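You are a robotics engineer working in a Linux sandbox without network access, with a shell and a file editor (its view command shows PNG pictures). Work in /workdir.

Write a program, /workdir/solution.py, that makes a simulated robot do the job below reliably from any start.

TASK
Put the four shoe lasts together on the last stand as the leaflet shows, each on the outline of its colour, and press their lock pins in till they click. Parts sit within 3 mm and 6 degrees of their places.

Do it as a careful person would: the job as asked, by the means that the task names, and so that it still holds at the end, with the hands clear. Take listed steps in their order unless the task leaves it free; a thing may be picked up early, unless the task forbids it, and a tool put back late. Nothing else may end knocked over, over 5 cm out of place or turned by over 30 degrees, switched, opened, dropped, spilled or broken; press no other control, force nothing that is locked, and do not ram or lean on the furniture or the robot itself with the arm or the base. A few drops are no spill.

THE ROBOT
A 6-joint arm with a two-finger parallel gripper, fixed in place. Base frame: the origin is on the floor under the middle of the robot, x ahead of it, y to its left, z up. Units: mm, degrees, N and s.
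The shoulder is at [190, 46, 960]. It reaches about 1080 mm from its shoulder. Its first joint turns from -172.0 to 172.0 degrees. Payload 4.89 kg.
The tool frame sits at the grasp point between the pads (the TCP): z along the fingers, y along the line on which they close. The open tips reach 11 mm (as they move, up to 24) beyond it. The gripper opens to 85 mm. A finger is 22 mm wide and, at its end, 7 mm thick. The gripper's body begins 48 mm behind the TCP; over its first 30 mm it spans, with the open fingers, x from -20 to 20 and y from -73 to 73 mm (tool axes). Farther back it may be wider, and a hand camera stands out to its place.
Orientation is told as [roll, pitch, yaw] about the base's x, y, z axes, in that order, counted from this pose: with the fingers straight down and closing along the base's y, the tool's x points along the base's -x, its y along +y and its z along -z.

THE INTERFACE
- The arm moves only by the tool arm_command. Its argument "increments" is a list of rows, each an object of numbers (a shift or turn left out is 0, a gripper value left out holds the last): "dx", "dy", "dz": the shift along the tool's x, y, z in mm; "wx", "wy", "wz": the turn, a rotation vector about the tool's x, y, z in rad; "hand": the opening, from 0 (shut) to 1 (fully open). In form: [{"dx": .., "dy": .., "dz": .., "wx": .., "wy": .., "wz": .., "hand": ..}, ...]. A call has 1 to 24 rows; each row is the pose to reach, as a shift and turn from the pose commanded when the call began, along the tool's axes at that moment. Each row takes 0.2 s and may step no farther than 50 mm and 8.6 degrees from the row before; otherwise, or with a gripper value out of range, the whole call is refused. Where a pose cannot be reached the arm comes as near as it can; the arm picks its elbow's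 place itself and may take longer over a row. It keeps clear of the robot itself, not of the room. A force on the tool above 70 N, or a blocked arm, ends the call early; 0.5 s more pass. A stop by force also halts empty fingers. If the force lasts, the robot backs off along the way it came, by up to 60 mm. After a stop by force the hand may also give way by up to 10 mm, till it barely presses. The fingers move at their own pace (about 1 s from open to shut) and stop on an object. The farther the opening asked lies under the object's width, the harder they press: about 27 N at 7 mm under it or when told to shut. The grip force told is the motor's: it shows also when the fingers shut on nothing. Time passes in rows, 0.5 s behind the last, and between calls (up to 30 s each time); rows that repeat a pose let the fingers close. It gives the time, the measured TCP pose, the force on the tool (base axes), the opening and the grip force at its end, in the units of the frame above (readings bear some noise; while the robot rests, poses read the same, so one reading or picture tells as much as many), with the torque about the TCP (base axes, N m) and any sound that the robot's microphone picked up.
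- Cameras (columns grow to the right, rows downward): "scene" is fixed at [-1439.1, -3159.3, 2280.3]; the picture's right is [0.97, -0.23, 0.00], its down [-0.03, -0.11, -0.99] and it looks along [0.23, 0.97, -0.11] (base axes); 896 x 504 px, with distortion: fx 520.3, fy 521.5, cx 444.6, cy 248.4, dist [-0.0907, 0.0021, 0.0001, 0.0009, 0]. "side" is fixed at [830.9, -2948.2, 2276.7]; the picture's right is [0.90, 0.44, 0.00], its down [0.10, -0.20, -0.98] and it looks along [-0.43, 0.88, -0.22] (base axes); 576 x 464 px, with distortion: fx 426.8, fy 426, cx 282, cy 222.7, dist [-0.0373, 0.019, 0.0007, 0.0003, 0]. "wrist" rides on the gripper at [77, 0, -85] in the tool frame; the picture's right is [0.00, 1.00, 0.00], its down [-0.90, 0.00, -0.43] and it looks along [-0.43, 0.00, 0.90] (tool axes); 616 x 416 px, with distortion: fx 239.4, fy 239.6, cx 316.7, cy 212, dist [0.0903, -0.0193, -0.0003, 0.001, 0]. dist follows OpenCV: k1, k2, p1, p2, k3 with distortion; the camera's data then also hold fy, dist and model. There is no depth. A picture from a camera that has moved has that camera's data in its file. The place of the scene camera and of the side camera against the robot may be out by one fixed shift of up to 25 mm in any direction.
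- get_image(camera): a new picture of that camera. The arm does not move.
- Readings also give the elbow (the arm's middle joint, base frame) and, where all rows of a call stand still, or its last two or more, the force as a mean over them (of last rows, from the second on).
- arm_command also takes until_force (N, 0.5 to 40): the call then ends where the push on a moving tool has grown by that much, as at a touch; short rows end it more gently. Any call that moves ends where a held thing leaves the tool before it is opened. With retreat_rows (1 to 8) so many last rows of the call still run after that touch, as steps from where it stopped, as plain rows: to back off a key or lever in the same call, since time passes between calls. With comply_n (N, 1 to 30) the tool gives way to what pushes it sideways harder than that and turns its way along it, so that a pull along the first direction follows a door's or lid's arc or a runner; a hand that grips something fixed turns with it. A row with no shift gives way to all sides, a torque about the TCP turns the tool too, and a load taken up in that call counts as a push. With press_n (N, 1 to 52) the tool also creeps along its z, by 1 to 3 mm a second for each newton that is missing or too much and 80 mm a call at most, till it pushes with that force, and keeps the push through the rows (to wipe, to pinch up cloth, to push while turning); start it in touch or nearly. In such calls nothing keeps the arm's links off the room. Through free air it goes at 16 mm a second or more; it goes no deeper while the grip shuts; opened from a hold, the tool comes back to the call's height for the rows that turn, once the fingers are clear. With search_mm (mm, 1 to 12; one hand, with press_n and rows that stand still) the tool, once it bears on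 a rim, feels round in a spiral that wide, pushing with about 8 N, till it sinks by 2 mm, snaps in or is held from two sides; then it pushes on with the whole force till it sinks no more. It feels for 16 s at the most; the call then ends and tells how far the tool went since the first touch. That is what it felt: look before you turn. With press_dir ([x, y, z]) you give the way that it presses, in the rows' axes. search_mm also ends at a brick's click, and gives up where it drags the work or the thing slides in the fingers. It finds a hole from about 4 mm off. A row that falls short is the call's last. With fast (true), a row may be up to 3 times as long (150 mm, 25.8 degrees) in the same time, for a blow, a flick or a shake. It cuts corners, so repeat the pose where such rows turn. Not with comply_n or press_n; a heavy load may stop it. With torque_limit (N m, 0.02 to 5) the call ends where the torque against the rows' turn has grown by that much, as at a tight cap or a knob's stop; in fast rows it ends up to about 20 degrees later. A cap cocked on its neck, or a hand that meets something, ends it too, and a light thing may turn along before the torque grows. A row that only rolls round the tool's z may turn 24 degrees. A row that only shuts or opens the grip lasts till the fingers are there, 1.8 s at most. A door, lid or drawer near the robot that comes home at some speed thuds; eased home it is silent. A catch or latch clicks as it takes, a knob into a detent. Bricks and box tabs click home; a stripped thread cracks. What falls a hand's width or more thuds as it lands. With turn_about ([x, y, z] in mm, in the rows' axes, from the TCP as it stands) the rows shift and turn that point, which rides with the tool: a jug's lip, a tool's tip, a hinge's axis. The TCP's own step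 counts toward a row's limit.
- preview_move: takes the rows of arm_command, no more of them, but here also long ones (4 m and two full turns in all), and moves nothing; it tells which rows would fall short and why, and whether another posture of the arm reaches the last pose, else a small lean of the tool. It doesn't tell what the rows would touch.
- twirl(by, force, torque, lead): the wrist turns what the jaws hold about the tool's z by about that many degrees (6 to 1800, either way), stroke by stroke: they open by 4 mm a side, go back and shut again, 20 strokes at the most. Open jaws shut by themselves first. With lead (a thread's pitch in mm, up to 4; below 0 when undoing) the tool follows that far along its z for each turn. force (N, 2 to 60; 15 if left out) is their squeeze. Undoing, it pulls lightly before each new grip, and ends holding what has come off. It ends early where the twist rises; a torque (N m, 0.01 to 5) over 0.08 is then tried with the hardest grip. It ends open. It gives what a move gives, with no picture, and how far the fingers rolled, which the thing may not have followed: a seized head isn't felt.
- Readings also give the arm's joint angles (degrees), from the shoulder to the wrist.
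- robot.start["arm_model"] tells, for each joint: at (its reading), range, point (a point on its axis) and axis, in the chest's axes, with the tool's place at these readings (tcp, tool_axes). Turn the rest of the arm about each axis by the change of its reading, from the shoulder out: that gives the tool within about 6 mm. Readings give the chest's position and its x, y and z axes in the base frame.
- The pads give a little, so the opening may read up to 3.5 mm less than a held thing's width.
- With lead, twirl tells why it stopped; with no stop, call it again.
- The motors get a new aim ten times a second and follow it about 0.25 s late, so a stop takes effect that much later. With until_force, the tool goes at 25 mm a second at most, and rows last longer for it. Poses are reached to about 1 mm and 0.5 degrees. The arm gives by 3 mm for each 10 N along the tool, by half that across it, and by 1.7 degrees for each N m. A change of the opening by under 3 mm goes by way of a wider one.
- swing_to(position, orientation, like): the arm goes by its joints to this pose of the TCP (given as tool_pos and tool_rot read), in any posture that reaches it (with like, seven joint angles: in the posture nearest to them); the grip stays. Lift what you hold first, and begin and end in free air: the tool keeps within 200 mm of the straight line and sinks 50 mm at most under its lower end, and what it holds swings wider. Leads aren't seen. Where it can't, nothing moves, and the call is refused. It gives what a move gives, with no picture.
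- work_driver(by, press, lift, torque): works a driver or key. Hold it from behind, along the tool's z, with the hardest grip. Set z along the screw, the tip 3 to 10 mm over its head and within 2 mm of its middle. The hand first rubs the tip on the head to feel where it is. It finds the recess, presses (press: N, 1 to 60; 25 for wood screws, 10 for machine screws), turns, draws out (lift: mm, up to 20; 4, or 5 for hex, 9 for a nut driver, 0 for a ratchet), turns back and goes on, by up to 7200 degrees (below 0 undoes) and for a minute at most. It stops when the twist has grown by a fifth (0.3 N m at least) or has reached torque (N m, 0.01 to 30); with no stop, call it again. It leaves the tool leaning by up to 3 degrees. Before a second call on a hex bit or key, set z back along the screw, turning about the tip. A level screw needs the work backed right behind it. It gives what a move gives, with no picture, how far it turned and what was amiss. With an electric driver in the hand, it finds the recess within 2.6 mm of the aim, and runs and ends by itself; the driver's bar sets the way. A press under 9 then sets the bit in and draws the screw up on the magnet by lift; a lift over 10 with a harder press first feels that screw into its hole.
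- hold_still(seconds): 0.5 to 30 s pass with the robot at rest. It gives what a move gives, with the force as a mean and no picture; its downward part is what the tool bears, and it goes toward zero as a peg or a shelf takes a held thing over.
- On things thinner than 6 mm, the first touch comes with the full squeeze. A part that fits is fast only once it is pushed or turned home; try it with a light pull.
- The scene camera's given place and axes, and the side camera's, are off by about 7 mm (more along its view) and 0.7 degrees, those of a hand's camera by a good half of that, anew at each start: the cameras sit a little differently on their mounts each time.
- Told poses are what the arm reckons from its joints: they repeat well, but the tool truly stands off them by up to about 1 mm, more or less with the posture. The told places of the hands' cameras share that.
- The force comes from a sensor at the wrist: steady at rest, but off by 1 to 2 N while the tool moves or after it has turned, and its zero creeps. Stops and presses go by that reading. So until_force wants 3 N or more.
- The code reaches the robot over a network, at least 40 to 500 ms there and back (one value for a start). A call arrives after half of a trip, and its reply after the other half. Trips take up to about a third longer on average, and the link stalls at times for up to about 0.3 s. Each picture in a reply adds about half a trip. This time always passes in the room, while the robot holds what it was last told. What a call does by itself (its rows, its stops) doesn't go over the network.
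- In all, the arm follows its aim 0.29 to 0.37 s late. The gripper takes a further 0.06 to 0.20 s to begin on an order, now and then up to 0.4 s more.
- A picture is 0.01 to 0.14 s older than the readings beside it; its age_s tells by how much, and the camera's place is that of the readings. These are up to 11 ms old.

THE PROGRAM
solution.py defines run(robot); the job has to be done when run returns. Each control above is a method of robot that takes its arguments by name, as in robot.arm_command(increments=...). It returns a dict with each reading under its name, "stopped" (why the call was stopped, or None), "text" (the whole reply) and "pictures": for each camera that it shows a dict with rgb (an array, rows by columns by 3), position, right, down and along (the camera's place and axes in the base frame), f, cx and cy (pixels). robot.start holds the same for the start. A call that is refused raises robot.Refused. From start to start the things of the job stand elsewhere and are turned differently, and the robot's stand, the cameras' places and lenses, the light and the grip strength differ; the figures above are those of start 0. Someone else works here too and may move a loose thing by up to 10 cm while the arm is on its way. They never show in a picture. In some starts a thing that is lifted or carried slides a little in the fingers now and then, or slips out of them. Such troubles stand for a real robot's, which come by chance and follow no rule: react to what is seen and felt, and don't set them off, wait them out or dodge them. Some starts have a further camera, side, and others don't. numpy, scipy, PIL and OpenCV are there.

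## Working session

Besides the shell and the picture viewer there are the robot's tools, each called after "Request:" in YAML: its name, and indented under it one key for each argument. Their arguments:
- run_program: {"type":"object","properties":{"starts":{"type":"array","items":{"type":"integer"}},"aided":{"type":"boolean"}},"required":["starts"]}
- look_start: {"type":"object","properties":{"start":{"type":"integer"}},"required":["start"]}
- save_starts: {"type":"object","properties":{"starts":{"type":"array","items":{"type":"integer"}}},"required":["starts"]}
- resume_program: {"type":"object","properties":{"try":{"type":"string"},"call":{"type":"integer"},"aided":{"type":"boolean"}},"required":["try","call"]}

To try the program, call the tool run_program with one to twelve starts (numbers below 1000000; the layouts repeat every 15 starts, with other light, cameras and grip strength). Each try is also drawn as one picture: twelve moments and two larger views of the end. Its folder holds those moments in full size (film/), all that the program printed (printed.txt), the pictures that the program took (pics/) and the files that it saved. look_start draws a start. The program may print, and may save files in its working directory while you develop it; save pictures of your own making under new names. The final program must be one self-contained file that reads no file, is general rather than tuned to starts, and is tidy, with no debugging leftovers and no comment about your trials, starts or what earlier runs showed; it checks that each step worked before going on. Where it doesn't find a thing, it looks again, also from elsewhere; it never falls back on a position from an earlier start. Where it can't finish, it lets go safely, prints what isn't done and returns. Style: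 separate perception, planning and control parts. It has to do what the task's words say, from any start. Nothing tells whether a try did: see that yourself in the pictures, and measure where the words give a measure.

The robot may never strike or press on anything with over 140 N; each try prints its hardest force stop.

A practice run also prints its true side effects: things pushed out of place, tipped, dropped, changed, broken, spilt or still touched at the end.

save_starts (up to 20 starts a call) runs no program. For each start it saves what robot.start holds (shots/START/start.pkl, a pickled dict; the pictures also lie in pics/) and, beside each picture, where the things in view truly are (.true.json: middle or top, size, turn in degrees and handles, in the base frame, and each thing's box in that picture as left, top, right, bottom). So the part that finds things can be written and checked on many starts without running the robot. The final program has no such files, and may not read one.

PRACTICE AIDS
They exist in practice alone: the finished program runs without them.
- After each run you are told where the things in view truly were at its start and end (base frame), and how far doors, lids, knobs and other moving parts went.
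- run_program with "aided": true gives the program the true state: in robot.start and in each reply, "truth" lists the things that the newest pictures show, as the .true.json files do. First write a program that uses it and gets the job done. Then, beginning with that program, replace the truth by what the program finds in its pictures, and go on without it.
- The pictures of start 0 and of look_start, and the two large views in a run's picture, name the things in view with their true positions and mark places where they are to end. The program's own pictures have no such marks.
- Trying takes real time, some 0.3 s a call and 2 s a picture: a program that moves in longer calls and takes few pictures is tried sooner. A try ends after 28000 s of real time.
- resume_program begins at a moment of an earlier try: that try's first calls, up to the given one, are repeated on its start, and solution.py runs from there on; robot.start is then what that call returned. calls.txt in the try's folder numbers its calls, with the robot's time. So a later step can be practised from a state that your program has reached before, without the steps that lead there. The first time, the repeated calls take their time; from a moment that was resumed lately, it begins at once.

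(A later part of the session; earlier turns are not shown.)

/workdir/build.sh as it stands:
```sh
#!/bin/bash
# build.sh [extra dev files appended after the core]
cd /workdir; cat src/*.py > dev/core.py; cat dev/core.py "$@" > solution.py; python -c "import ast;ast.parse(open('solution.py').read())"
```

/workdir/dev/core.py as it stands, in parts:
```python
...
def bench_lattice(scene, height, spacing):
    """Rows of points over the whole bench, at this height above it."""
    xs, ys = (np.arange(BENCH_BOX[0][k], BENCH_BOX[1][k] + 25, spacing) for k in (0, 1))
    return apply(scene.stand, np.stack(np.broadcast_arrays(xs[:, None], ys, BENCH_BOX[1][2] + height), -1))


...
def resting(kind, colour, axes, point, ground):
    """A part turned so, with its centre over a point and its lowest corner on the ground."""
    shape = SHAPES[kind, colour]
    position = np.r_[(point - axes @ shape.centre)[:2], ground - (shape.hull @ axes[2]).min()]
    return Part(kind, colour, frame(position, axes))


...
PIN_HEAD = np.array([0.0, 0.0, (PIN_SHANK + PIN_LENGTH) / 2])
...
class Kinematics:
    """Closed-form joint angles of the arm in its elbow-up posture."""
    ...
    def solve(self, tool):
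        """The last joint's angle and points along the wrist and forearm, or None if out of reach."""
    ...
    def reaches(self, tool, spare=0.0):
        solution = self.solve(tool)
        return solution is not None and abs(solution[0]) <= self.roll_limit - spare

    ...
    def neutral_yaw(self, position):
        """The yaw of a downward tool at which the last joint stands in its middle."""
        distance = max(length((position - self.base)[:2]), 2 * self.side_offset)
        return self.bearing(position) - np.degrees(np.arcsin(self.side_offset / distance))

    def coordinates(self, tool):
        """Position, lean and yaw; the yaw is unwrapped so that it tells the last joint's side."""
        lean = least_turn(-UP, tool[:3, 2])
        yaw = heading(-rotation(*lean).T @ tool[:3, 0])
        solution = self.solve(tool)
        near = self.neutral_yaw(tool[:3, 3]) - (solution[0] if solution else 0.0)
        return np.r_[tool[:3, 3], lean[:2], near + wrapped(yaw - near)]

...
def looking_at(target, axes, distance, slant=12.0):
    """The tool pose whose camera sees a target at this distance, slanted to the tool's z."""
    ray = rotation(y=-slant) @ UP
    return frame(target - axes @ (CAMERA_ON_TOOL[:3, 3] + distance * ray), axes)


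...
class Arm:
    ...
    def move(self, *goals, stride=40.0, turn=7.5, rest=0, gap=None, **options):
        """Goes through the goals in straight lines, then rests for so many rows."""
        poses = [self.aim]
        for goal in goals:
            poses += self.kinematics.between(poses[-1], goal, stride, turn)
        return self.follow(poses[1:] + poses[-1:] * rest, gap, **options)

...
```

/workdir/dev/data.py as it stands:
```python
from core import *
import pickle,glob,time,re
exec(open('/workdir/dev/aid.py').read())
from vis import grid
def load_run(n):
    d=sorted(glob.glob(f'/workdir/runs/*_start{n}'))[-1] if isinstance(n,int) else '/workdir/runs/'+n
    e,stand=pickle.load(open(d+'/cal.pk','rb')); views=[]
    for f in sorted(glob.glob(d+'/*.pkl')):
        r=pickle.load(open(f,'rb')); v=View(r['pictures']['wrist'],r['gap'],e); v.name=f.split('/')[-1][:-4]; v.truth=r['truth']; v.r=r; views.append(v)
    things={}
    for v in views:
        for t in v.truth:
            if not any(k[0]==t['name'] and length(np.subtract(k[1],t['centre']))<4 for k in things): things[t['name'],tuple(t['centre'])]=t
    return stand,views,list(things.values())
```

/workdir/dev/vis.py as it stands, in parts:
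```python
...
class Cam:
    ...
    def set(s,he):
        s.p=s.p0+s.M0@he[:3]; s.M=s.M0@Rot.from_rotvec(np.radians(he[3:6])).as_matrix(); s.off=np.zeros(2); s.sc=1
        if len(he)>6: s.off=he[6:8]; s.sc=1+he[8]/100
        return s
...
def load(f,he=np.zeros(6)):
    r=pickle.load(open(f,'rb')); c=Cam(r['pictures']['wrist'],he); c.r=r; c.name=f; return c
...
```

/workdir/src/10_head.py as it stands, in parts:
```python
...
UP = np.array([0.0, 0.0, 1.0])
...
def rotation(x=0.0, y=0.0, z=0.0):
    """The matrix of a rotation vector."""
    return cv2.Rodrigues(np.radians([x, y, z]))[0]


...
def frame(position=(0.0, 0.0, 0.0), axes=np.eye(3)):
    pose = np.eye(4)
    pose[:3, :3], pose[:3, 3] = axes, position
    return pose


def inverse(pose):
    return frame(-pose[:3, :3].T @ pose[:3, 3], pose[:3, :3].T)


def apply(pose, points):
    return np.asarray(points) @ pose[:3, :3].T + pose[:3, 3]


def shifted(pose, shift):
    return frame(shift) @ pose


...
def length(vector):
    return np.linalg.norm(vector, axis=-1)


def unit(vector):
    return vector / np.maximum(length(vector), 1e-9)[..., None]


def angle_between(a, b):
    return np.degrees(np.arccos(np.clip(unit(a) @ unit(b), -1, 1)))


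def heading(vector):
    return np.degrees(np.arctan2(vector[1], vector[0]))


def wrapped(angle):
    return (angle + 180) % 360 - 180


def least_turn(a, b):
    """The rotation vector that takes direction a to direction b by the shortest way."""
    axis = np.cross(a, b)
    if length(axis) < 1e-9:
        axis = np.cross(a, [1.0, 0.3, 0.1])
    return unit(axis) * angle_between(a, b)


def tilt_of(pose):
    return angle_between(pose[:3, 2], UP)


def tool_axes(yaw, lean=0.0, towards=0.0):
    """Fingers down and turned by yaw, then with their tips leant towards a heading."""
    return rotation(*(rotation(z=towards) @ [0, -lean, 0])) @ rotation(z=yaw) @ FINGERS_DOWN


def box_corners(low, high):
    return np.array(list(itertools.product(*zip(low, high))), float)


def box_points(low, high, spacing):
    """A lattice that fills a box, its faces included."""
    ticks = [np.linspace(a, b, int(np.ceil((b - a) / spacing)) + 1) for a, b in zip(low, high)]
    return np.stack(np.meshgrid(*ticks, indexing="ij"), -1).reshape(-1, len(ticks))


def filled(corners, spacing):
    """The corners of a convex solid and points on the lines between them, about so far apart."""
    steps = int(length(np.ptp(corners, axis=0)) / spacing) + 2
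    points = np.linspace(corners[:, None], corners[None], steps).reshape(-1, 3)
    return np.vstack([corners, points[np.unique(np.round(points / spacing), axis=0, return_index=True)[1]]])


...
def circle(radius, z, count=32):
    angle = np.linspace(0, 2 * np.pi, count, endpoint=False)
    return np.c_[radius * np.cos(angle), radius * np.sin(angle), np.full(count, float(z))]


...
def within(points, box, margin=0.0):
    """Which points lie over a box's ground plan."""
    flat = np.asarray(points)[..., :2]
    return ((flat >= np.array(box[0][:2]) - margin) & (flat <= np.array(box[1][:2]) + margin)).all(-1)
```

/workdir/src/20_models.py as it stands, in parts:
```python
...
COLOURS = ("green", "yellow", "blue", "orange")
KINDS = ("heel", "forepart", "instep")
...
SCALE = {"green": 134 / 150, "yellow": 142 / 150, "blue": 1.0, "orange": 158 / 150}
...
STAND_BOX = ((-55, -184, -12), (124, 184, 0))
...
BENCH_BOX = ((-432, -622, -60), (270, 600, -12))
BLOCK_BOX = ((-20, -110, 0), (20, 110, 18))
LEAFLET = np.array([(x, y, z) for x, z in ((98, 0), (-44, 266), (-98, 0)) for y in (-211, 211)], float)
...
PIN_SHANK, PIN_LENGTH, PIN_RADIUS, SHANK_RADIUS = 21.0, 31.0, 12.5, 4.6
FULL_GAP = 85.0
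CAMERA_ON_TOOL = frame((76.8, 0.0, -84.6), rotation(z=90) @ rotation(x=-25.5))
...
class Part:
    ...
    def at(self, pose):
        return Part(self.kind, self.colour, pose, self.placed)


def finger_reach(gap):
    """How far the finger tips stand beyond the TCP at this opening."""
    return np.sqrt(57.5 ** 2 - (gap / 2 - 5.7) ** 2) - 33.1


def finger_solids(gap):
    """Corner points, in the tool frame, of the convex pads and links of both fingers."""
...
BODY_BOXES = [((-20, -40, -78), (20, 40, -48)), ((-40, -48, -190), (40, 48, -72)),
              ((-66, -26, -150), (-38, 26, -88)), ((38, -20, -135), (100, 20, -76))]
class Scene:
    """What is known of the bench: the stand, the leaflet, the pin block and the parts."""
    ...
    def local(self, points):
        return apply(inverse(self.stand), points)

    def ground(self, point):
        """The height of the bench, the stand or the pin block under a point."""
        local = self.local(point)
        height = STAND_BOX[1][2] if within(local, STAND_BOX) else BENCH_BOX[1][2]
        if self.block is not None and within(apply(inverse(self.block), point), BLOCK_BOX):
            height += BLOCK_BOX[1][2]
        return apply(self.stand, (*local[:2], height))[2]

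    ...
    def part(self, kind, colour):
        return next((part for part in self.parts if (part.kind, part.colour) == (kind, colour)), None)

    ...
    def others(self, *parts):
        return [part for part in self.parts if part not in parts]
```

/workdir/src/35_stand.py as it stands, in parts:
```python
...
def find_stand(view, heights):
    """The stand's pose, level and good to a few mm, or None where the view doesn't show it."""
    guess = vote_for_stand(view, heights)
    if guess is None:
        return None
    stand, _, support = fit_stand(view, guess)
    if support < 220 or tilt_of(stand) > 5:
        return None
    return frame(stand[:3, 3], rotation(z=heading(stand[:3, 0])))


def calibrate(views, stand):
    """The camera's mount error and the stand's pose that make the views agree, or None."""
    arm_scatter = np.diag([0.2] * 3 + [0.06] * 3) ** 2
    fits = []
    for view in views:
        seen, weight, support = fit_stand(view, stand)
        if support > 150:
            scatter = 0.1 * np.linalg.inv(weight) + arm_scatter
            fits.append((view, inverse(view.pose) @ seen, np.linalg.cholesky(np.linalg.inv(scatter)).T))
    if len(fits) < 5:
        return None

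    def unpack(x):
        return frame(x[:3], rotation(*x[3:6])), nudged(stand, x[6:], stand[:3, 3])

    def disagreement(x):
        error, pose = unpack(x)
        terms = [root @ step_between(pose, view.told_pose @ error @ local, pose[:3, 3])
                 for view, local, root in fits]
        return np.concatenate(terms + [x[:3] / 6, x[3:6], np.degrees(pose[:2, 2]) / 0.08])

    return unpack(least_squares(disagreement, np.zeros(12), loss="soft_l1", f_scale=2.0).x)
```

```bash
cd /workdir && cat > src/62_room.py <<'E'
# ======================================================================================
# Planning: room for the hand
# ======================================================================================

OUTWARD = np.vstack([circle(np.cos(np.radians(rise)), np.sin(np.radians(rise)), count)
                     for rise, count in ((0, 32), (14, 16), (28, 16), (45, 12), (65, 8), (90, 1))])
FIXED_BOXES = [STAND_BOX, BENCH_BOX,
               ((-600, -800, -12), (-436, 1500, 1500)),  # the wall behind
               ((-600, -800, -12), (1500, -626, 1500)),  # the wall at the green end
               ((-432, 604, -12), (270, 690, 20)),  # other work, low at first
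               ((-432, 690, -12), (270, 1500, 110)),
               ((-432, 680, -12), (-140, 1500, 260))]
ARM_RADIUS, BODY_BERTH, AMPLE = 62.0, 4.0, 25.0


@lru_cache(maxsize=None)
def hand_points(gap):
    """Points all over the hand in the tool frame, and the berth to be given to each."""
    fingers = np.vstack([filled(solid, 6.0 if len(solid) < 12 else 11.0) for solid in finger_solids(gap)])
    body = np.vstack([box_points(low, high, 20.0) for low, high in BODY_BOXES])
    return np.vstack([fingers, body]), np.r_[np.zeros(len(fingers)), np.full(len(body), BODY_BERTH)]


class Obstacle:
    """The convex hull of a thing, with all the space beneath it."""

    def __init__(self, pose, corners):
        points = apply(pose, corners)
        self.normals = OUTWARD @ rotation(z=heading(pose[:3, 0])).T
        self.offsets = (points @ self.normals.T).max(0)
        self.low, self.high = np.r_[points.min(0)[:2], -np.inf], points.max(0)

    def distances(self, points):
        return (points @ self.normals.T - self.offsets).max(1)


class Room:
    """The free space over the bench. A pose that is free can be reached from straight above."""

    def __init__(self, scene, kinematics, without=()):
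        self.kinematics = kinematics
        things = [(scene.stand, box_corners(*box)) for box in FIXED_BOXES]
        things += [(scene.leaflet, LEAFLET), (scene.block, box_corners(*BLOCK_BOX))]
        things += [(part.pose, part.shape.hull) for part in scene.others(*without)]
        self.obstacles = [Obstacle(pose, corners) for pose, corners in things if pose is not None]

    def clearance(self, tool, gap, load=None, also=()):
        """How near the arm, the hand and a load (points in the tool frame) come to anything."""
        if not self.kinematics.reaches(tool):
            return -np.inf
        points, berths = hand_points(round(gap))
        groups = [(apply(tool, points), berths), (self.kinematics.solve(tool)[1], ARM_RADIUS)]
        if load is not None:
            groups.append((apply(tool, load), 0.0))
        least = AMPLE
        for points, berths in groups:
            low, high = points.min(0) - np.max(berths), points.max(0) + np.max(berths)
            for obstacle in itertools.chain(also, self.obstacles):
                if max((obstacle.low - high).max(), (low - obstacle.high).max()) < least:
                    least = min(least, (obstacle.distances(points) - berths).min())
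        return least

    def opening(self, part, grasp):
        """The finger gap that leaves most play round a part, and what tightness costs; or None."""
        tool = part.pose @ grasp.pose
        if not self.kinematics.reaches(shifted(tool, UP * 45), spare=3) or self.clearance(tool, grasp.width) < 0.8:
            return None
        itself = [Obstacle(part.pose, part.shape.hull)]
        best, most = None, 1.0
        for gap in np.unique(np.minimum(grasp.width + np.array([6, 10, 15, 22, 32, 44]), FULL_GAP)):
            play = min(self.clearance(shifted(tool, UP * 4), gap, also=itself), 7.0)
            if play > most + 0.3:
                best, most = gap, play
            elif best is not None:
                break
        return None if best is None else (best, 14 / most - 2)

    def raised(self, tool, height):
        """The tool lifted to a height and, where it must be, drawn in till the arm reaches it."""
        lifted = shifted(tool, UP * max(height - tool[2, 3], 0))
        inward = unit((self.kinematics.base - tool[:3, 3]) * [1, 1, 0])
        options = (shifted(lifted, inward * draw) for draw in range(0, 200, 4))
        return next((pose for pose in options if self.kinematics.reaches(pose)), lifted)

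    def route(self, start, goal, gap, load=None, height=0.0):
        """Way-points up from start, across at this height or more, and down to goal; or None."""
        height = max(height, min(start[2, 3], goal[2, 3]))
        best, most = None, 0.0
        for rise in (0, 15, 30, 45, 60, 80, 100, 130, 170, 220, 280):
            ends = [self.raised(pose, height + rise) for pose in (start, goal)]
            least = min(self.clearance(pose, gap, load) for pose in ends)
            for way in self._crossings(*ends) if least > most + 1 else ():
                poses = [pose for a, b in zip(way, way[1:]) for pose in self.kinematics.between(a, b, 20, 6)]
                nearest = least
                for pose in poses:
                    nearest = min(nearest, self.clearance(pose, gap, load))
                    if nearest <= most + 1:
                        break
                else:
                    best, most = way + [goal], nearest
                if most >= 18:
                    return best
        return best

    def _crossings(self, start, goal):
        """The straight way, then ways that turn the hand only after bending towards the robot."""
        yield [start, goal]
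        for draw in (60, 150):
            drawn = [shifted(pose, draw * unit((self.kinematics.base - pose[:3, 3]) * [1, 1, 0]))
                     for pose in (start, goal)]
            yield from ([start, *middle, goal] for middle in (drawn[:1], drawn[1:], drawn))
        poses = self.kinematics.between(start, goal)
        middle = poses[(len(poses) - 1) // 2]
        outward = (middle[:3, 3] - self.kinematics.base) * [1, 1, 0]
        yield [start, shifted(middle, 560 * unit(outward) - outward), goal]

    def viewpoints(self, target, distance, count, tool, taken=()):
        """Free poses that see a target from sides as unlike as can be, in a handy order."""
        neutral, bearing = self.kinematics.neutral_yaw(target), self.kinematics.bearing(target)
        poses = [looking_at(target, tool_axes(neutral + yaw, lean, towards), distance)
                 for yaw in range(-150, 151, 30)
                 for lean, towards in ((0, 0), (18, neutral + yaw), (20, bearing), (35, bearing))]
        poses = [pose for pose in poses if self.clearance(pose, FULL_GAP) >= 20]
        sights = [apply(pose, CAMERA_ON_TOOL[:3, 3]) - target for pose in poses]
        yaws = [self.kinematics.coordinates(pose)[5] - self.kinematics.coordinates(tool)[5] for pose in poses]
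        used, chosen = [view.eye - target for view in taken], []

        def worth(k):
            novelty = min([angle_between(sights[k], sight) for sight in used] + [40])
            return novelty - abs(yaws[k]) / 25 - 0.6 * max(angle_between(sights[k], UP) - 28, 0)

        for _ in range(min(count, len(poses))):
            chosen.append(max(set(range(len(poses))) - set(chosen), key=worth))
            used.append(sights[chosen[-1]])
        backwards = sum(yaws[k] for k in chosen) < 0
        return [poses[k] for k in sorted(chosen, key=yaws.__getitem__, reverse=backwards)]


E
cat > src/64_grasps.py <<'E'
# ======================================================================================
# Planning: grasps and moves
# ======================================================================================

@dataclass
class Hold:
    """Where the pads meet a part: the line on which they close and a point on that line."""
    axis: tuple
    point: tuple
    depth: float  # how far the finger tips reach beyond the point, at most
    cost: float
    firm: bool = True  # whether the part can be fitted from this hold


def askew(point, cost):
    return [Hold(rotation(z=turn)[:, 1], point, 14, cost + abs(turn) / 3, False)
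            for turn in (-36, -24, -12, 12, 24, 36)]


LENGTHWISE, CROSSWISE = (1, 0, 0), (0, 1, 0)
HOLDS = {
    "heel": [Hold(LENGTHWISE, (-20, 0, 42), 11, 0), Hold(LENGTHWISE, (-20, 0, 54), 9, 1),
             Hold(CROSSWISE, (-9, 0, 40), 12, 3), Hold(CROSSWISE, (-9, 0, 54), 9, 4),
             Hold(UP, (-18, 0, 34), 10, 6, False)],
    "forepart": [Hold(CROSSWISE, (x, 0, 9), 14, abs(x - 46) / 6) for x in (46, 36, 56)] + askew((46, 0, 9), 6),
    "instep": [Hold(CROSSWISE, (19, 0, 7), 14, 0), Hold(CROSSWISE, (11, 0, 9), 14, 1),
               Hold(CROSSWISE, (29, 0, 6), 14, 2), Hold(CROSSWISE, (6, 0, 24), 10, 4),
               Hold(LENGTHWISE, (4, 0, 42), 5, 5, False)] + askew((16, 0, 7), 8),
    "pin": [Hold(rotation(z=turn)[:, 1], PIN_HEAD, 4, 0) for turn in range(0, 180, 15)]}
SOLE = {"heel": 0.0, "forepart": 0.0, "instep": 0.0, "pin": PIN_SHANK - 1}
ENTRY = {"heel": 8.0, "forepart": 68.0, "instep": 46.0, "pin": PIN_SHANK}  # length of the guided way
TIP_CLEARANCE, PAD_HALF_WIDTH = 2.0, 11.0
LEANS = (0, 10, -10, 20, -20, 30, -30, 38, -38, 46, -46, 54, -54)


@dataclass
class Grasp:
    pose: np.ndarray  # the tool's, in the part's frame
    width: float
    cost: float
    firm: bool

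    @property
    def lean(self):
        return angle_between(self.pose[:3, 2], -UP)


@dataclass
class Move:
    """A part to be taken by a grasp to a pose: its place in a last, or a spot on the bench."""
    part: Part
    grasp: Grasp
    gap: float
    goal: np.ndarray
    fitting: bool
    cost: float


def pinched(shape, pad, inset=0.0):
    """From where to where a shape lies between the pads; pad is the pose of their tips."""
    x, y, z = apply(inverse(pad), shape.skin).T
    between = y[(np.abs(x) <= PAD_HALF_WIDTH - inset) & (z <= -inset) & (z >= -37)]
    return (between.min(), between.max()) if len(between) else (0.0, 0.0)


def grasps_of(part, hold, floors):
    """The grasps of one hold: at each lean, and as deep as each floor under the tips allows."""
    axes, scale = part.pose[:3, :3], SCALE.get(part.colour, 1.0)
    point, up = np.array(hold.point) * [scale, scale, 1], axes[2]
    slope = abs(90 - angle_between(hold.axis, up))
    for lean in LEANS if slope < 38 else ():
        along = rotation(*np.multiply(hold.axis, lean)) @ unit(np.cross(hold.axis, np.cross(hold.axis, up)))
        across = np.cross(hold.axis, along)

        def deepest(normal, height):
            spare = height - TIP_CLEARANCE - PAD_HALF_WIDTH * abs(across @ normal)
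            return min(spare / max(-along @ normal, 1e-3), hold.depth)

        sag = np.sin(np.radians(slope)) * (np.ptp(part.shape.hull @ hold.axis) / 2 + 12)
        depths = [deepest(up, apply(part.pose, point)[2] - floor - sag) for floor in floors]
        depths.append(min(depths[0], deepest(UP, point[2] - SOLE[part.kind])))
        for depth in np.unique(np.round(depths, 1)):
            pad = frame(point + depth * along, np.c_[across, hold.axis, along])
            low, high = pinched(part.shape, pad)
            taper = (high - low - np.ptp(pinched(part.shape, pad, 3.0))) / 3
            if 15 < high - low < FULL_GAP - 8 and taper < 1.25:
                tool = pad @ frame((0, (low + high) / 2, -finger_reach(high - low)))
                cost = hold.cost + 3 * taper ** 2 + (lean / 22) ** 2 + slope / 6 + (max(depths) - depth) / 6
                for turn in (0, 180):
                    yield Grasp(tool @ frame(axes=rotation(z=turn)), high - low, cost, hold.firm)


class Planner:
    """Chooses how to get a part nearer to its place."""

    def __init__(self, scene, kinematics):
        self.scene, self.kinematics = scene, kinematics

    def _roll_cost(self, tool):
        solution = self.kinematics.solve(tool)
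        return np.inf if solution is None else (solution[0] / 200) ** 2

    def _grasps(self, part, spoiled):
        """The grasps that the arm reaches, best first; those like spoiled ones count as worse."""
        floors = {self.scene.ground(spot) for spot in part.centre + np.vstack([UP, circle(55, 0, 12)])}
        lowest = min(part.points[:, 2].min(), self.scene.ground(part.centre))
        grasps = [grasp for hold in HOLDS[part.kind]
                  for grasp in grasps_of(part, hold, [lowest] + [z for z in floors if z > lowest + 3][:2])]
        for grasp in grasps:
            grasp.cost += self._roll_cost(part.pose @ grasp.pose)
            grasp.cost += sum(1.5 for other in spoiled if np.allclose(other.pose[:3, :3], grasp.pose[:3, :3], atol=0.1))
        return sorted((grasp for grasp in grasps if grasp.cost < np.inf), key=lambda grasp: grasp.cost)

    def _best(self, part, goals_for, fitting, spoiled=(), without=()):
        """The cheapest move over all grasps, where goals_for(grasp) lists poses with their costs."""
        room, best = Room(self.scene, self.kinematics, (part, *without)), None
        for grasp in self._grasps(part, spoiled):
            if best is not None and grasp.cost >= best.cost - 0.3:
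                break
            goals = goals_for(grasp)
            pick = room.opening(part, grasp) if goals else None
            for goal, extra in goals if pick else ():
                cost = grasp.cost + pick[1] + extra + self._roll_cost(goal @ grasp.pose)
                if cost < (best.cost if best else np.inf):
                    release = room.opening(part.at(goal), grasp)
                    if release and (best is None or cost + release[1] < best.cost):
                        best = Move(part, grasp, pick[0], goal, fitting, cost + release[1])
        return best

    def fitting(self, part, colour, spoiled=()):
        """The best move straight into the part's place in a last, or None."""
        place = self.scene.place(part.kind, colour)
        turns = range(0, 360, 45) if part.kind == "pin" else (0,)

        def goals_for(grasp):
            if not grasp.firm or grasp.lean > (50 if part.kind == "pin" else 35):
                return []
            return [(place @ frame(axes=rotation(z=turn)), (grasp.lean / 20) ** 2) for turn in turns]

        return self._best(part, goals_for, True, spoiled)

    def free_spots(self, part):
        """Places on the bench within easy reach that have room all round, the handiest first."""
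        lattice = bench_lattice(self.scene, 0, 16.0).reshape(-1, 3)
        reach = length((lattice - self.kinematics.base)[:, :2])
        spots = lattice[within(self.scene.local(lattice), BENCH_BOX, -75) & (480 < reach) & (reach < 850)]
        obstacles = Room(self.scene, self.kinematics, [part]).obstacles
        space = np.min([thing.distances(spots) for thing in obstacles if thing.high[2] > spots[0, 2] + 5], 0)
        way = length(spots - part.centre)
        worth = np.minimum(space, 110) - way / 25 - np.maximum(100 - way, 0)
        chosen = []
        for _ in range(4):
            chosen.append((spots[worth.argmax()], (110 - worth.max()) / 10))
            worth[length(spots - chosen[-1][0]) < 60] = -1e3
        return chosen

    def parking(self, part, spoiled=(), without=()):
        """The best move to a free spot on which the part stands, or lies nearer to standing."""
        spots, shape = self.free_spots(part), part.shape

        def goals_for(grasp):
            goals = []
            for up, cost in rests_for(shape, grasp, tilt_of(part.pose)):
                level = rotation(*least_turn(part.pose[:3, :3] @ up, UP)) @ part.pose[:3, :3]
                goals += [(resting(part.kind, part.colour, rotation(z=turn) @ level, spot, spot[2]).pose,
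                           cost + far + abs(turn) / 180) for spot, far in spots for turn in range(-180, 180, 45)]
            return sorted(goals, key=lambda goal: goal[1])

        return self._best(part, goals_for, False, spoiled, without)

    def clearing(self, part, colour):
        """A move that takes another part out of this one's way, or None."""
        spots = [part.centre, part.at(self.scene.place(part.kind, colour)).centre]

        def distance(other):
            return min(length(other.points - spot).min() for spot in spots)

        near = [other for other in self.scene.others(part) if not other.placed and distance(other) < 110]
        return next(filter(None, map(self.parking, sorted(near, key=distance))), None)


def rests_for(shape, grasp, tilt):
    """Directions in a held shape that may point up when it is set down, each with its cost."""
    back = -grasp.pose[:3, 2]
    if grasp.lean <= max(LEANS):
        return [(UP, (grasp.lean / 22) ** 2)]
    rests = [(up, 8 + angle_between(up, UP) / 15 + (angle_between(up, back) / 22) ** 2)
             for up in shape.fallen_ways
             if angle_between(up, back) <= max(LEANS) and angle_between(up, UP) < tilt - 20]
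    return rests


E
sed -i 's/^def unit(vector):/def unit(vector):/; s/    return vector \/ np.maximum(length(vector), 1e-9)\[..., None\]/    return np.asarray(vector) \/ np.maximum(length(vector), 1e-9)[..., None]/' src/10_head.py
./build.sh; cd dev; cat > t15.py <<'E'
from data import *
import sys
L=pickle.load(open('layouts.pk','rb'))
def scene_of(n):
    l=L[n]; sc=Scene(l['stand']); sc.leaflet=l['leaflet']; sc.block=l['block']; sc.parts=[Part(k,c,p) for k,c,p,t in l['parts']]
    return sc,Kinematics(pickle.load(open(f'/workdir/shots/{n}/start.pkl','rb')))
def desc(m,room,t):
    g=m.grasp; tool=m.part.pose@g.pose; load=apply(inverse(g.pose),m.part.shape.hull)
    t1=time.time(); r=room.route(tool,shifted(m.goal@g.pose,UP*((ENTRY[m.part.kind] if m.fitting else 0)+20)),g.width,load)
    s='%s%s:%s c%.0f'%((m.part.colour or ' ')[0],m.part.kind[0],'F' if m.fitting else 'PARK',m.cost)
    if g.lean>1: s+=' l%d'%g.lean
    ax=abs(wrapped(2*(heading(g.pose[:3,1])-(0 if m.part.kind=='heel' else 90))))/2
    if ax>1 and m.part.kind!='pin': s+=' ax%d'%ax
    if m.gap-g.width<14: s+=' op%d'%(m.gap-g.width)
    if r is None: s+=' NOROUTE'
    elif len(r)>3: s+=' via'
    if time.time()-t>2: s+=' %.0f+%.0fs'%(t1-t,time.time()-t1)
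    return s if len(s)>7 or m.cost>4 else ''
if __name__=='__main__':
  for n in map(int,sys.argv[1:]):
    sc,kin=scene_of(n); pl=Planner(sc,kin); out=[]; T=time.time()
    for kind in KINDS+('pin',):
        todo=list(COLOURS)
        for it in range(9):
            if not todo: break
            t=time.time(); jobs=[(sc.part(kind,c),c) for c in todo] if kind!='pin' else [(p,todo[0]) for p in sc.pins if not p.placed]
            ms=[(m,c) for p,c in jobs if (m:=pl.fitting(p,c))]
            if not ms: ms=[(m,c) for p,c in jobs if (m:=pl.parking(p))]
            if not ms: ms=[(m,c) for p,c in jobs if (m:=pl.clearing(p,c))]
            if not ms: out.append('STUCK %s %s'%(kind,[(c,round(length((p.centre-kin.base)[:2]))) for p,c in jobs])); break
            m,c=min(ms,key=lambda x:x[0].cost); out.append(desc(m,Room(sc,kin,[m.part]),t))
            m.part.pose=m.goal; m.part.placed=m.fitting
            if m.fitting: todo.remove(c)
    print(n,'%.0fs'%(time.time()-T),' | '.join(filter(None,out)),flush=True)
E
export OMP_NUM_THREADS=1; (python t15.py 0 1 2 3 4 5 6 7 > a.txt 2>&1 &  python t15.py 8 9 10 11 12 13 14 > b.txt 2>&1; wait); cat a.txt b.txt
```

```text
0 9s bh:F c0 via | yh:F c1 via | oh:F c1 via | gf:F c-0 via | of:F c0 via | yf:F c0 via | bf:F c1 via | gi:F c2 l9 via | yi:F c2 l9 via | bi:F c2 via | oi:PARK c8 l19 ax90 | oi:F c2 l9 via |  p:F c0 via |  p:F c0 via |  p:F c0 via
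1 14s bf:PARK c3 l19 | bf:F c0 via | gf:PARK c12 l19 ax12 | gf:F c0 via | yf:PARK c18 l19 ax24 via | yf:F c0 via | of:PARK c21 l29 ax24 | of:F c0 via | yi:F c4 via | gi:PARK c5 | gi:F c1 l9 via | bi:PARK c5 | bi:F c2 l9 via | oi:PARK c5 | oi:F c2 via |  p:F c0 via |  p:F c0 via |  p:F c0 via |  p:F c1 l9 via
2 6s bh:F c0 via | bf:F c0 via | of:F c1 via | gf:F c1 via | yf:PARK c15 l30 ax12 | yf:F c0 via | gi:F c1 l9 via | yi:F c2 l9 | bi:F c2 l9 via | oi:F c2 via |  p:F c0 via |  p:F c0 via |  p:F c0 via |  p:F c0 via
3 9s yh:F c0 via | gh:F c0 via | bh:F c0 via | bf:F c0 via | yf:F c0 via | of:F c1 via | yi:F c2 l9 | gi:F c2 l9 via | bi:F c2 l9 via | oi:F c2 l9 via |  p:F c0 via |  p:F c0 via |  p:F c0 via |  p:F c0 via
4 33s bh:F c0 via | oh:F c1 l9 |  p:PARK c1 via 4+0s |  p:PARK c1 via 4+0s | bi:PARK c5 2+0s | bi:PARK c2 l9 2+0s | bi:PARK c2 l9 2+0s | bi:PARK c2 l9 2+0s | bi:PARK c2 l9 2+0s | bi:PARK c2 l9 2+0s | bi:PARK c2 l9 2+0s | bi:F c2 via | gi:PARK c6 | gi:F c2 l9 via | yi:PARK c8 | yi:PARK c8 | yi:F c2 l9 via | STUCK instep [('orange', 1010)] |  p:F c0 via |  p:F c0 via |  p:F c0 via |  p:F c0 via
5 25s bh:F c0 via | gh:F c1 via |  p:PARK c1 via 4+0s |  p:PARK c4 via 5+0s | yi:PARK c9 3+0s | STUCK forepart [('green', 804), ('yellow', 664), ('blue', 839), ('orange', 770)] | gi:PARK c7 | gi:F c1 l9 via | bi:PARK c5 | bi:F c2 via | oi:PARK c7 | yi:PARK c7 | yi:PARK c7 | yi:PARK c7 |  p:F c0 via |  p:F c0 via |  p:F c0 via
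6 8s bh:F c0 via | yh:F c1 via | yf:F c0 via | of:F c2 l19 via | gf:F c4 op10 via | STUCK forepart [('blue', 920)] | bi:F c2 l9 via | gi:F c2 l9 via | oi:F c2 l9 via | yi:F c2 l9 via |  p:F c0 via |  p:F c0 via |  p:F c0 via
7 7s bh:F c0 via | yh:F c4 l29 | of:F c0 via | gf:F c0 via | bf:F c1 via | yf:F c1 via | bi:F c2 l9 via | gi:F c2 l9 via | oi:F c2 via | yi:PARK c8 l38 | yi:F c2 via |  p:F c0 via |  p:F c0 via |  p:F c0 via
8 8s bh:F c1 via | of:F c0 via | bf:F c0 via | yf:F c0 via | gi:F c1 l9 via | bi:F c2 l9 via | oi:F c2 via | yi:PARK c13 l38 ax90 | yi:F c2 l9 via |  p:F c0 via |  p:F c0 via |  p:F c0 via |  p:F c0 via
9 17s bh:F c0 via | gi:PARK c5 2+0s | oi:PARK c7 2+0s | STUCK forepart [('green', 899), ('blue', 690), ('orange', 570)] | oi:F c2 l9 via | gi:PARK c5 | gi:PARK c5 | gi:PARK c5 | gi:PARK c5 | gi:PARK c5 | gi:PARK c5 | gi:PARK c5 | gi:PARK c5 |  p:F c0 via |  p:F c0 via |  p:F c0 via |  p:F c0 via
10 8s gh:F c0 via | yh:F c5 l29 via | gf:F c0 via | of:F c0 via | yf:F c0 via | bf:F c1 via | gi:F c2 l9 via | bi:F c2 l9 via | oi:PARK c9 l38 | oi:F c2 via | yi:PARK c10 l29 ax90 | yi:F c2 l9 via |  p:F c0 via |  p:F c0 via |  p:F c0 via
11 19s yh:F c2 l19 via | gf:F c4 op10 |  p:PARK c2 via 4+0s |  p:PARK c2 3+0s | STUCK forepart [('yellow', 666), ('blue', 795), ('orange', 703)] | gi:F c4 via | bi:PARK c9 l9 | bi:F c2 l9 via | yi:PARK c9 l9 | yi:PARK c9 | yi:PARK c9 | yi:PARK c9 | yi:PARK c9 | yi:PARK c9 |  p:F c0 via |  p:F c0 via |  p:F c0 via |  p:F c0 via
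12 6s oh:F c0 via | yh:F c0 via | bh:F c1 via | yf:F c0 via | of:F c1 via | bf:F c1 via | bi:PARK c2 l9 | STUCK forepart [('green', 1007)] | gi:F c1 l9 via | bi:F c2 l9 via | yi:F c2 l9 via | oi:F c2 l9 via |  p:F c0 via |  p:F c0 via |  p:F c0 via
13 28s gh:F c0 via | bh:F c0 via | yh:F c1 l9 |  p:PARK c1 3+0s |  p:PARK c2 4+0s | yi:PARK c8 3+0s | yi:PARK c6 3+0s | STUCK forepart [('green', 617), ('yellow', 954), ('blue', 761), ('orange', 611)] | bi:PARK c8 | bi:F c2 l9 via | yi:PARK c8 | yi:PARK c6 | yi:PARK c8 | yi:PARK c6 | yi:PARK c8 | yi:PARK c6 | yi:PARK c8 |  p:F c0 via |  p:F c0 via |  p:F c0 via |  p:F c0 via
14 7s gh:F c0 via | yh:F c0 via | bh:F c0 via | yf:F c0 via | gf:F c1 l9 via | of:F c1 via | bf:F c1 via | gi:F c2 l9 via | yi:F c2 l9 via | bi:F c2 via | oi:F c8 l29 via |  p:F c0 via |  p:F c0 via |  p:F c0 via
```

```bash
cd /workdir/dev; cat > t16.py <<'E'
from t15 import *
n,kind,c=int(sys.argv[1]),sys.argv[2],sys.argv[3]
sc,kin=scene_of(n); pl=Planner(sc,kin)
for p in sc.parts:
    if p.kind in KINDS[:KINDS.index(kind)]: p.pose=sc.place(p.kind,p.colour); p.placed=True
p=sc.part(kind,c); room=Room(sc,kin,[p]); goal=sc.place(kind,c)
print(sc.local(p.pose[:3,3]), length((p.centre-kin.base)[:2]), wrapped(heading(p.pose[:3,0])-kin.bearing(p.centre)))
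for g in pl._grasps(p,())[:int(sys.argv[4])]:
    tip=apply(g.pose,(0,0,finger_reach(g.width)))
    print('c%.1f l%.0f ax%.0f w%.1f'%(g.cost,g.lean,heading(g.pose[:3,1]),g.width),tip,'pick %.1f'%room.clearance(p.pose@g.pose,g.width),room.opening(p,g),'goal %.1f'%room.clearance(goal@g.pose,g.width),room.opening(p.at(goal),g))
E
python t16.py 1 forepart blue 4; python t16.py 5 forepart yellow 3;  python t16.py 3 instep yellow 12 | sed 's/np.float64//g'
```

```text
[123.66 358.84 -12.25] 637.9943656546648 67.45496834684985
c0.2 l0 ax90 w52.6 [46.    0.16  2.  ] pick 0.8 None goal 1.8 (np.float64(67.64320209328336), 0.0)
c0.3 l0 ax-90 w52.6 [46.    0.16  2.  ] pick 0.8 None goal 1.8 (np.float64(67.64320209328336), 0.0)
c0.3 l10 ax90 w52.6 [45.1   0.16  3.88] pick 0.7 None goal 1.8 (np.float64(67.64320209328336), 0.0)
c0.4 l10 ax90 w52.6 [46.9   0.16  3.88] pick 0.7 None goal 1.8 (np.float64(67.64320209328336), 0.0)
[  20.15 -313.22  -12.8 ] 664.0431651172959 174.0809996463919
c0.0 l0 ax-90 w49.8 [43.55  0.15  2.  ] pick 0.6 None goal 1.7 (np.float64(64.83556464830825), 0.0)
c0.2 l10 ax-90 w49.8 [42.64  0.15  3.88] pick 0.6 None goal 1.7 (np.float64(64.83556464830825), 0.0)
c0.2 l10 ax-90 w49.8 [44.45  0.15  3.88] pick 0.6 None goal 1.7 (np.float64(64.83556464830825), 0.0)
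[-242.22  215.12  -12.83] 852.5829637405706 -158.42773342053425
c1.3 l10 ax-90 w39.9 [18.52 -0.06  3.95] pick 1.0 ((54.86890157263505), (0.05955452698448971)) goal 2.0 ((54.86890157263505), (0.05636921693792862))
c1.4 l0 ax-90 w40.7 [17.99 -0.08  2.  ] pick 1.0 ((55.70336571957366), 0.0) goal 2.0 ((55.70336571957366), 0.0)
c1.8 l10 ax90 w39.9 [18.52 -0.06  3.95] pick 1.0 ((54.86890157263505), (0.05955452698448971)) goal -inf None
c1.9 l0 ax90 w40.7 [17.99 -0.08  2.  ] pick 1.0 ((55.70336571957366), 0.0) goal -inf None
c2.0 l10 ax-90 w39.2 [11.32 -0.05  3.88] pick 0.9 ((61.236256780220515), 0.0) goal -0.4 None
c2.4 l0 ax-90 w40.7 [10.41 -0.08  2.  ] pick 1.0 ((55.70336571957366), 0.0) goal 0.6 None
c2.5 l10 ax90 w39.2 [11.32 -0.05  3.88] pick 0.9 ((54.236256780220515), (0.042332127143348774)) goal -inf None
c2.8 l10 ax-90 w39.9 [17.45 -0.08  3.95] pick 1.0 ((54.89408875419396), (0.06473249589459318)) goal 2.0 ((54.89408875419396), (0.06248279990020711))
c2.9 l0 ax90 w40.7 [10.41 -0.08  2.  ] pick 1.0 ((55.70336571957366), 0.0) goal -inf None
c3.4 l10 ax90 w39.9 [17.45 -0.08  3.95] pick 1.0 ((54.89408875419396), (0.06473249589459318)) goal -inf None
c3.6 l10 ax-90 w40.7 [ 9.51 -0.08  3.88] pick 1.0 ((55.70336571957366), 0.0) goal 0.6 None
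c3.9 l0 ax-90 w40.7 [27.45 -0.08  2.  ] pick 1.0 ((55.70336571957366), 0.0) goal 2.0 ((55.70336571957366), 0.0)
```

```bash
cd /workdir && python - <<'E'
s=open('src/64_grasps.py').read()
a=s.index("        floors = {self.scene.ground"); b=s.index("        for grasp in grasps:\n            grasp.cost +=")
s=s[:a]+'''        floors = sorted({self.scene.ground(spot) for spot in part.centre + np.vstack([UP, circle(55, 0, 12)])})
        grasps = [grasp for hold in HOLDS[part.kind] for grasp in grasps_of(part, hold, floors)]
'''+s[b:]
s=s.replace("3 * taper ** 2 + (lean / 22) ** 2 + slope","2 * taper ** 2 + abs(lean) / 10 + slope")
open('src/64_grasps.py','w').write(s)
s=open('src/62_room.py').read()
a=s.index("    def route("); b=s.index("    def viewpoints")
s=s[:a]+'''    def route(self, start, goal, gap, load=None, height=0.0):
        """Way-points up from start, across at this height or more, and down to goal; or None."""
        height = max(height, min(start[2, 3], goal[2, 3]))
        options = [(rise + detour, way) for rise in (0, 25, 40, 60, 80, 100, 130, 170, 220, 280)
                   for detour, way in self._crossings(*(self.raised(pose, height + rise) for pose in (start, goal)))]
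        best, most = None, 0.0
        for _, way in sorted(options, key=lambda option: option[0]):
            legs = (self.kinematics.between(a, b, 20, 6) for a, b in zip(way, way[1:]))
            nearest = AMPLE
            for pose in itertools.chain(way, itertools.chain.from_iterable(legs)):
                nearest = min(nearest, self.clearance(pose, gap, load))
                if nearest <= most + 1.5:
                    break
            else:
                best, most = way + [goal], nearest
            if most >= 17:
                break
        return best

    def _crossings(self, start, goal):
        """The straight way and some that bend towards the middle of the arm's reach, with costs."""
        def drawn(pose, share):
            outward = (pose[:3, 3] - self.kinematics.base) * [1, 1, 0]
            return shifted(pose, share * (580 * unit(outward) - outward))

        yield 0, [start, goal]
        for share in (0.25, 0.6):
            yield 90 + 150 * share, [start, drawn(start, share), goal]
            yield 90 + 150 * share, [start, drawn(goal, share), goal]
            yield 130 + 150 * share, [start, drawn(start, share), drawn(goal, share), goal]
        poses = self.kinematics.between(start, goal)
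        yield 200, [start, drawn(poses[(len(poses) - 1) // 2], 1.0), goal]

'''+s[b:]
open('src/62_room.py','w').write(s)
s=open('src/35_stand.py').read()
s=s.replace('''    return frame(stand[:3, 3], rotation(z=heading(stand[:3, 0])))
''','''    return levelled(stand)
''').replace('''    return unpack(least_squares(disagreement, np.zeros(12), loss="soft_l1", f_scale=2.0).x)
''','''    error, pose = unpack(least_squares(disagreement, np.zeros(12), loss="soft_l1", f_scale=2.0).x)
    return error, levelled(pose)
''')
open('src/35_stand.py','w').write(s)
s=open('src/10_head.py').read()
s=s.replace('''def tool_axes(''','''def levelled(pose):
    return frame(pose[:3, 3], rotation(z=heading(pose[:3, 0])))


def tool_axes(''')
open('src/10_head.py','w').write(s)
E
./build.sh; cd dev; sed -i "s/sc=Scene(l\['stand'\])/sc=Scene(levelled(l['stand']))/" t15.py
export OMP_NUM_THREADS=1; (python t15.py 0 1 2 3 4 5 6 7 > a.txt 2>&1 &  python t15.py 8 9 10 11 12 13 14 > b.txt 2>&1; wait); cat a.txt b.txt
```

```text
0 7s oi:PARK c9 l19 ax90
1 6s  p:F c2 l9
2 5s yf:PARK c16 l30 ax12
3 6s bi:F c2 l9
4 8s oh:F c1 l9 | yf:PARK c10 l38 | yi:PARK c1 | yi:PARK c1 | yi:PARK c1 | yi:PARK c1 | yi:PARK c1 | yi:PARK c1 | yi:PARK c1
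5 5s 
6 5s gf:F c4 op10 | bf:PARK c6 l29
7 5s yh:F c6 l29 | yi:PARK c8 l38
8 6s yi:PARK c14 l38 ax90
9 5s oi:F c3 l9
10 7s yh:F c6 l29 | oi:PARK c9 l38 | yi:PARK c10 l38
11 5s yh:F c3 l19 | gf:F c3 op6 | yi:F c3 l9 | bi:F c3 l9 | oi:PARK c9 l38
12 5s bi:PARK c1 | STUCK forepart [('green', 1007)]
13 5s yh:F c2 l9 | yf:F c3 l9 | gi:PARK c9 l19 ax90 | oi:PARK c14 l38 ax90
14 5s gf:F c1 l9 | oi:F c9 l29
```

```bash
cd /workdir/dev; python t16.py 4 instep orange 12 | sed 's/np.float64//g' | cut -c1-90; python t16.py 12 forepart green 8 | sed 's/np.float64//g' | cut -c1-90; cat > t17.py <<'E'
from t15 import *
for n in range(15):
    sc,kin=scene_of(n)
    print(n,' '.join('%s%s r%d a%d'%((p.colour or ' ')[0],p.kind[0],length((p.centre-kin.base)[:2]),wrapped(heading(p.pose[:3,0])-kin.neutral_yaw(p.centre))) for p in sc.parts if length((p.centre-kin.base)[:2])>915))
st=pickle.load(open('/workdir/shots/0/start.pkl','rb')); print(st['arm_model']['range'])
E
python t17.py
```

```text
[-284.89  239.23  -12.55] 1009.6025665567907 -105.22400149290429
c8.6 l30 ax-180 w27.5 [ 5.66  2.5  37.67] pick -20.1 None goal -9.8 None
c9.4 l30 ax0 w27.5 [ 5.66  2.5  37.67] pick -20.1 None goal -9.8 None
c9.8 l38 ax-180 w28.4 [ 6.12  3.08 38.06] pick -18.4 None goal -12.9 None
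c10.5 l38 ax0 w28.4 [ 6.12  3.08 38.06] pick -inf None goal -12.9 None
c11.4 l46 ax-180 w29.5 [ 6.67  3.6  38.53] pick -17.6 None goal -13.4 None
c12.1 l46 ax0 w29.5 [ 6.67  3.6  38.53] pick -inf None goal -13.4 None
c12.8 l54 ax-180 w30.5 [ 7.16  4.05 39.06] pick -27.8 None goal -14.6 None
c13.6 l54 ax0 w30.5 [ 7.16  4.05 39.06] pick -inf None goal -14.6 None
[-229.65  423.83  -12.38] 1007.2298758826475 105.77836851668354
c24.0 l38 ax-54 w63.4 [41.61 -0.5   9.16] pick -14.3 None goal 2.3 ((78.37840552683747), 0
c24.5 l38 ax126 w63.4 [41.61 -0.5   9.16] pick -14.3 None goal 2.3 ((78.37840552683747), 0
c26.5 l54 ax-54 w61.1 [45.44 -0.62 11.29] pick -31.8 None goal -11.6 None
c27.1 l54 ax126 w61.1 [45.44 -0.62 11.29] pick -31.8 None goal 2.4 ((76.12868168602019), 0
0 oi r996 a-80
1 
2 yf r934 a-80
3 bi r931 a68
4 yf r980 a70 oi r1009 a-97
5 
6 bf r919 a91
7 yh r1004 a-69 yi r1003 a-39
8 yi r1002 a139
9 oi r917 a35
10 yh r1006 a61 yi r995 a137 oi r1063 a5
11 yh r955 a147 yi r923 a-138 oi r1048 a-7
12 gf r1007 a113
13 gi r974 a-77 yh r939 a81 yf r953 a160 oi r1000 a137
14 gf r935 a-115 oi r1000 a-143
[[-170.0, 170.0], [-95.0, 112.0], [0.0, 0.0], [2.0, 164.0], [-66.0, 273.0], [-170.0, 170.0], [-175.0, 175.0]]
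```

```bash
cd /workdir && python - <<'E'
s=open('src/64_grasps.py').read()
a=s.index("def askew"); b=s.index("SOLE = ")
s=s[:a]+'''def level_axis(turn):
    return rotation(z=turn)[:, 0]


HOLDS = {
    "heel": [Hold(level_axis(0), (-20, 0, 42), 11, 0), Hold(level_axis(0), (-20, 0, 54), 9, 1),
             Hold(level_axis(90), (-9, 0, 40), 12, 3), Hold(level_axis(90), (-9, 0, 54), 9, 4),
             Hold(UP, (-18, 0, 34), 10, 6, False)],
    "forepart": [Hold(level_axis(90), (x, 0, 9), 14, abs(x - 46) / 6) for x in (46, 36, 56)]
    + [Hold(UP, (46, 0, 11), 10, 6, False)],
    "instep": [Hold(level_axis(90), (19, 0, 7), 14, 0), Hold(level_axis(90), (13, 0, 9), 14, 1),
               Hold(level_axis(90), (29, 0, 6), 14, 2), Hold(level_axis(90), (6, 0, 24), 10, 4, False),
               Hold(UP, (4, 0, 23), 10, 5, False)]
    + [Hold(level_axis(turn), (3, 0, 41), 5, 5, False) for turn in (-54, -27, 0, 27, 54)],
    "pin": [Hold(level_axis(turn), PIN_HEAD, 4, 0) for turn in range(0, 180, 15)]}
'''+s[b:]
s=s.replace('''    """A part to be taken by a grasp to a pose: its place in a last, or a spot on the bench."""
    part: Part''','''    """A part to be brought to a pose: fitted into a last, parked on the bench or raked along it."""
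    action: str
    part: Part''').replace("    fitting: bool\n","")
s=s.replace("def _best(self, part, goals_for, fitting, spoiled=(), without=()):","def _best(self, action, part, goals_for, spoiled):").replace("(part, *without)), None","[part]), None")
s=s.replace("Move(part, grasp, pick[0], goal, fitting, cost + release[1])","Move(action, part, grasp, pick[0], goal, cost + release[1])")
s=s.replace("self._best(part, goals_for, True, spoiled)",'self._best("fit", part, goals_for, spoiled)').replace("self._best(part, goals_for, False, spoiled, without)",'self._best("park", part, goals_for, spoiled)').replace("spoiled=(), without=()","spoiled=()")
s=s.replace('''    def clearing(self''','''    def raking(self, part):
        """A pull with the finger tips that brings a far part nearer to the robot, or None."""
        room, itself = Room(self.scene, self.kinematics, [part]), [Obstacle(part.pose, part.shape.hull)]
        gap, moves = 24.0, []
        excess = length((part.centre - self.kinematics.base)[:2]) - 860
        for turn, lean in itertools.product((0, 20, -20, 40, -40), (0, 15, 25, 33, 40)) if excess > 0 else ():
            outward = self.kinematics.bearing(part.centre) + turn
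            axes, away = tool_axes(outward, lean, outward), level_axis(outward)
            tools = (frame(part.centre + away * behind + UP * PAD_HALF_WIDTH * abs(axes[2, 0])
                           - axes[:, 2] * finger_reach(gap), axes) for behind in range(20, 90, 3))
            start = next((tool for tool in tools if room.clearance(tool, gap, also=itself) > 4), None)
            if start is not None:
                grasp = Grasp(inverse(part.pose) @ start, gap, 0.0, False)
                load = apply(inverse(start), part.points + 8 * UP)
                strokes = list(itertools.takewhile(
                    lambda way: room.clearance(shifted(start, -way * away), gap, load) > 3, range(10, int(excess) + 50, 10)))
                if len(strokes) >= 4:
                    cost = abs(turn) / 20 + lean / 20 - strokes[-1] / 20
                    moves.append(Move("rake", part, grasp, gap, shifted(part.pose, -strokes[-1] * away), cost))
        return min(moves, key=lambda move: move.cost, default=None)

    def clearing(self''')
open('src/64_grasps.py','w').write(s)
s=open('dev/t15.py').read()
s=s.replace("m.fitting","(m.action=='fit')").replace("'F' if (m.action=='fit') else 'PARK'","m.action")
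s=s.replace("            if not ms: ms=[(m,c) for p,c in jobs if (m:=pl.clearing","            if not ms: ms=[(m,c) for p,c in jobs if (m:=pl.raking(p))]\n            if not ms: ms=[(m,c) for p,c in jobs if (m:=pl.clearing").replace("len(s)>7","len(s)>9")
open('dev/t15.py','w').write(s)
E
./build.sh; cd dev; export OMP_NUM_THREADS=1; (python t15.py 0 2 4 6 7 > a.txt 2>&1 &  python t15.py 8 10 11 12 13 14 > b.txt 2>&1; wait); cat a.txt b.txt
```

```text
0 6s oi:park c9 l19 ax90
2 4s yf:rake c-5 l14 ax88 op0
4 7s oh:fit c1 l9 | yf:park c10 l38 | yi:park c1 | yi:park c1 | yi:park c1 | yi:park c1 | yi:park c1 | yi:park c1 | yi:park c1
6 4s gf:fit c4 op10 | bf:park c6 l29
7 4s yh:fit c6 l29 | yi:park c8 l38
8 6s yi:park c11 l29 ax63
10 5s yh:fit c6 l29 | yi:park c11 l38 | oi:park c11 l45
11 5s yh:fit c3 l19 | gf:fit c3 op6 | yi:fit c3 l9 | bi:fit c3 l9 | oi:park c9 l38
12 4s gf:rake c-6 l39 ax85 op0
13 5s yh:fit c2 l9 | yf:fit c3 l9 | gi:park c9 l19 ax63 | oi:park c11 l29 ax63
14 4s gf:fit c1 l9 | oi:fit c9 l29
```

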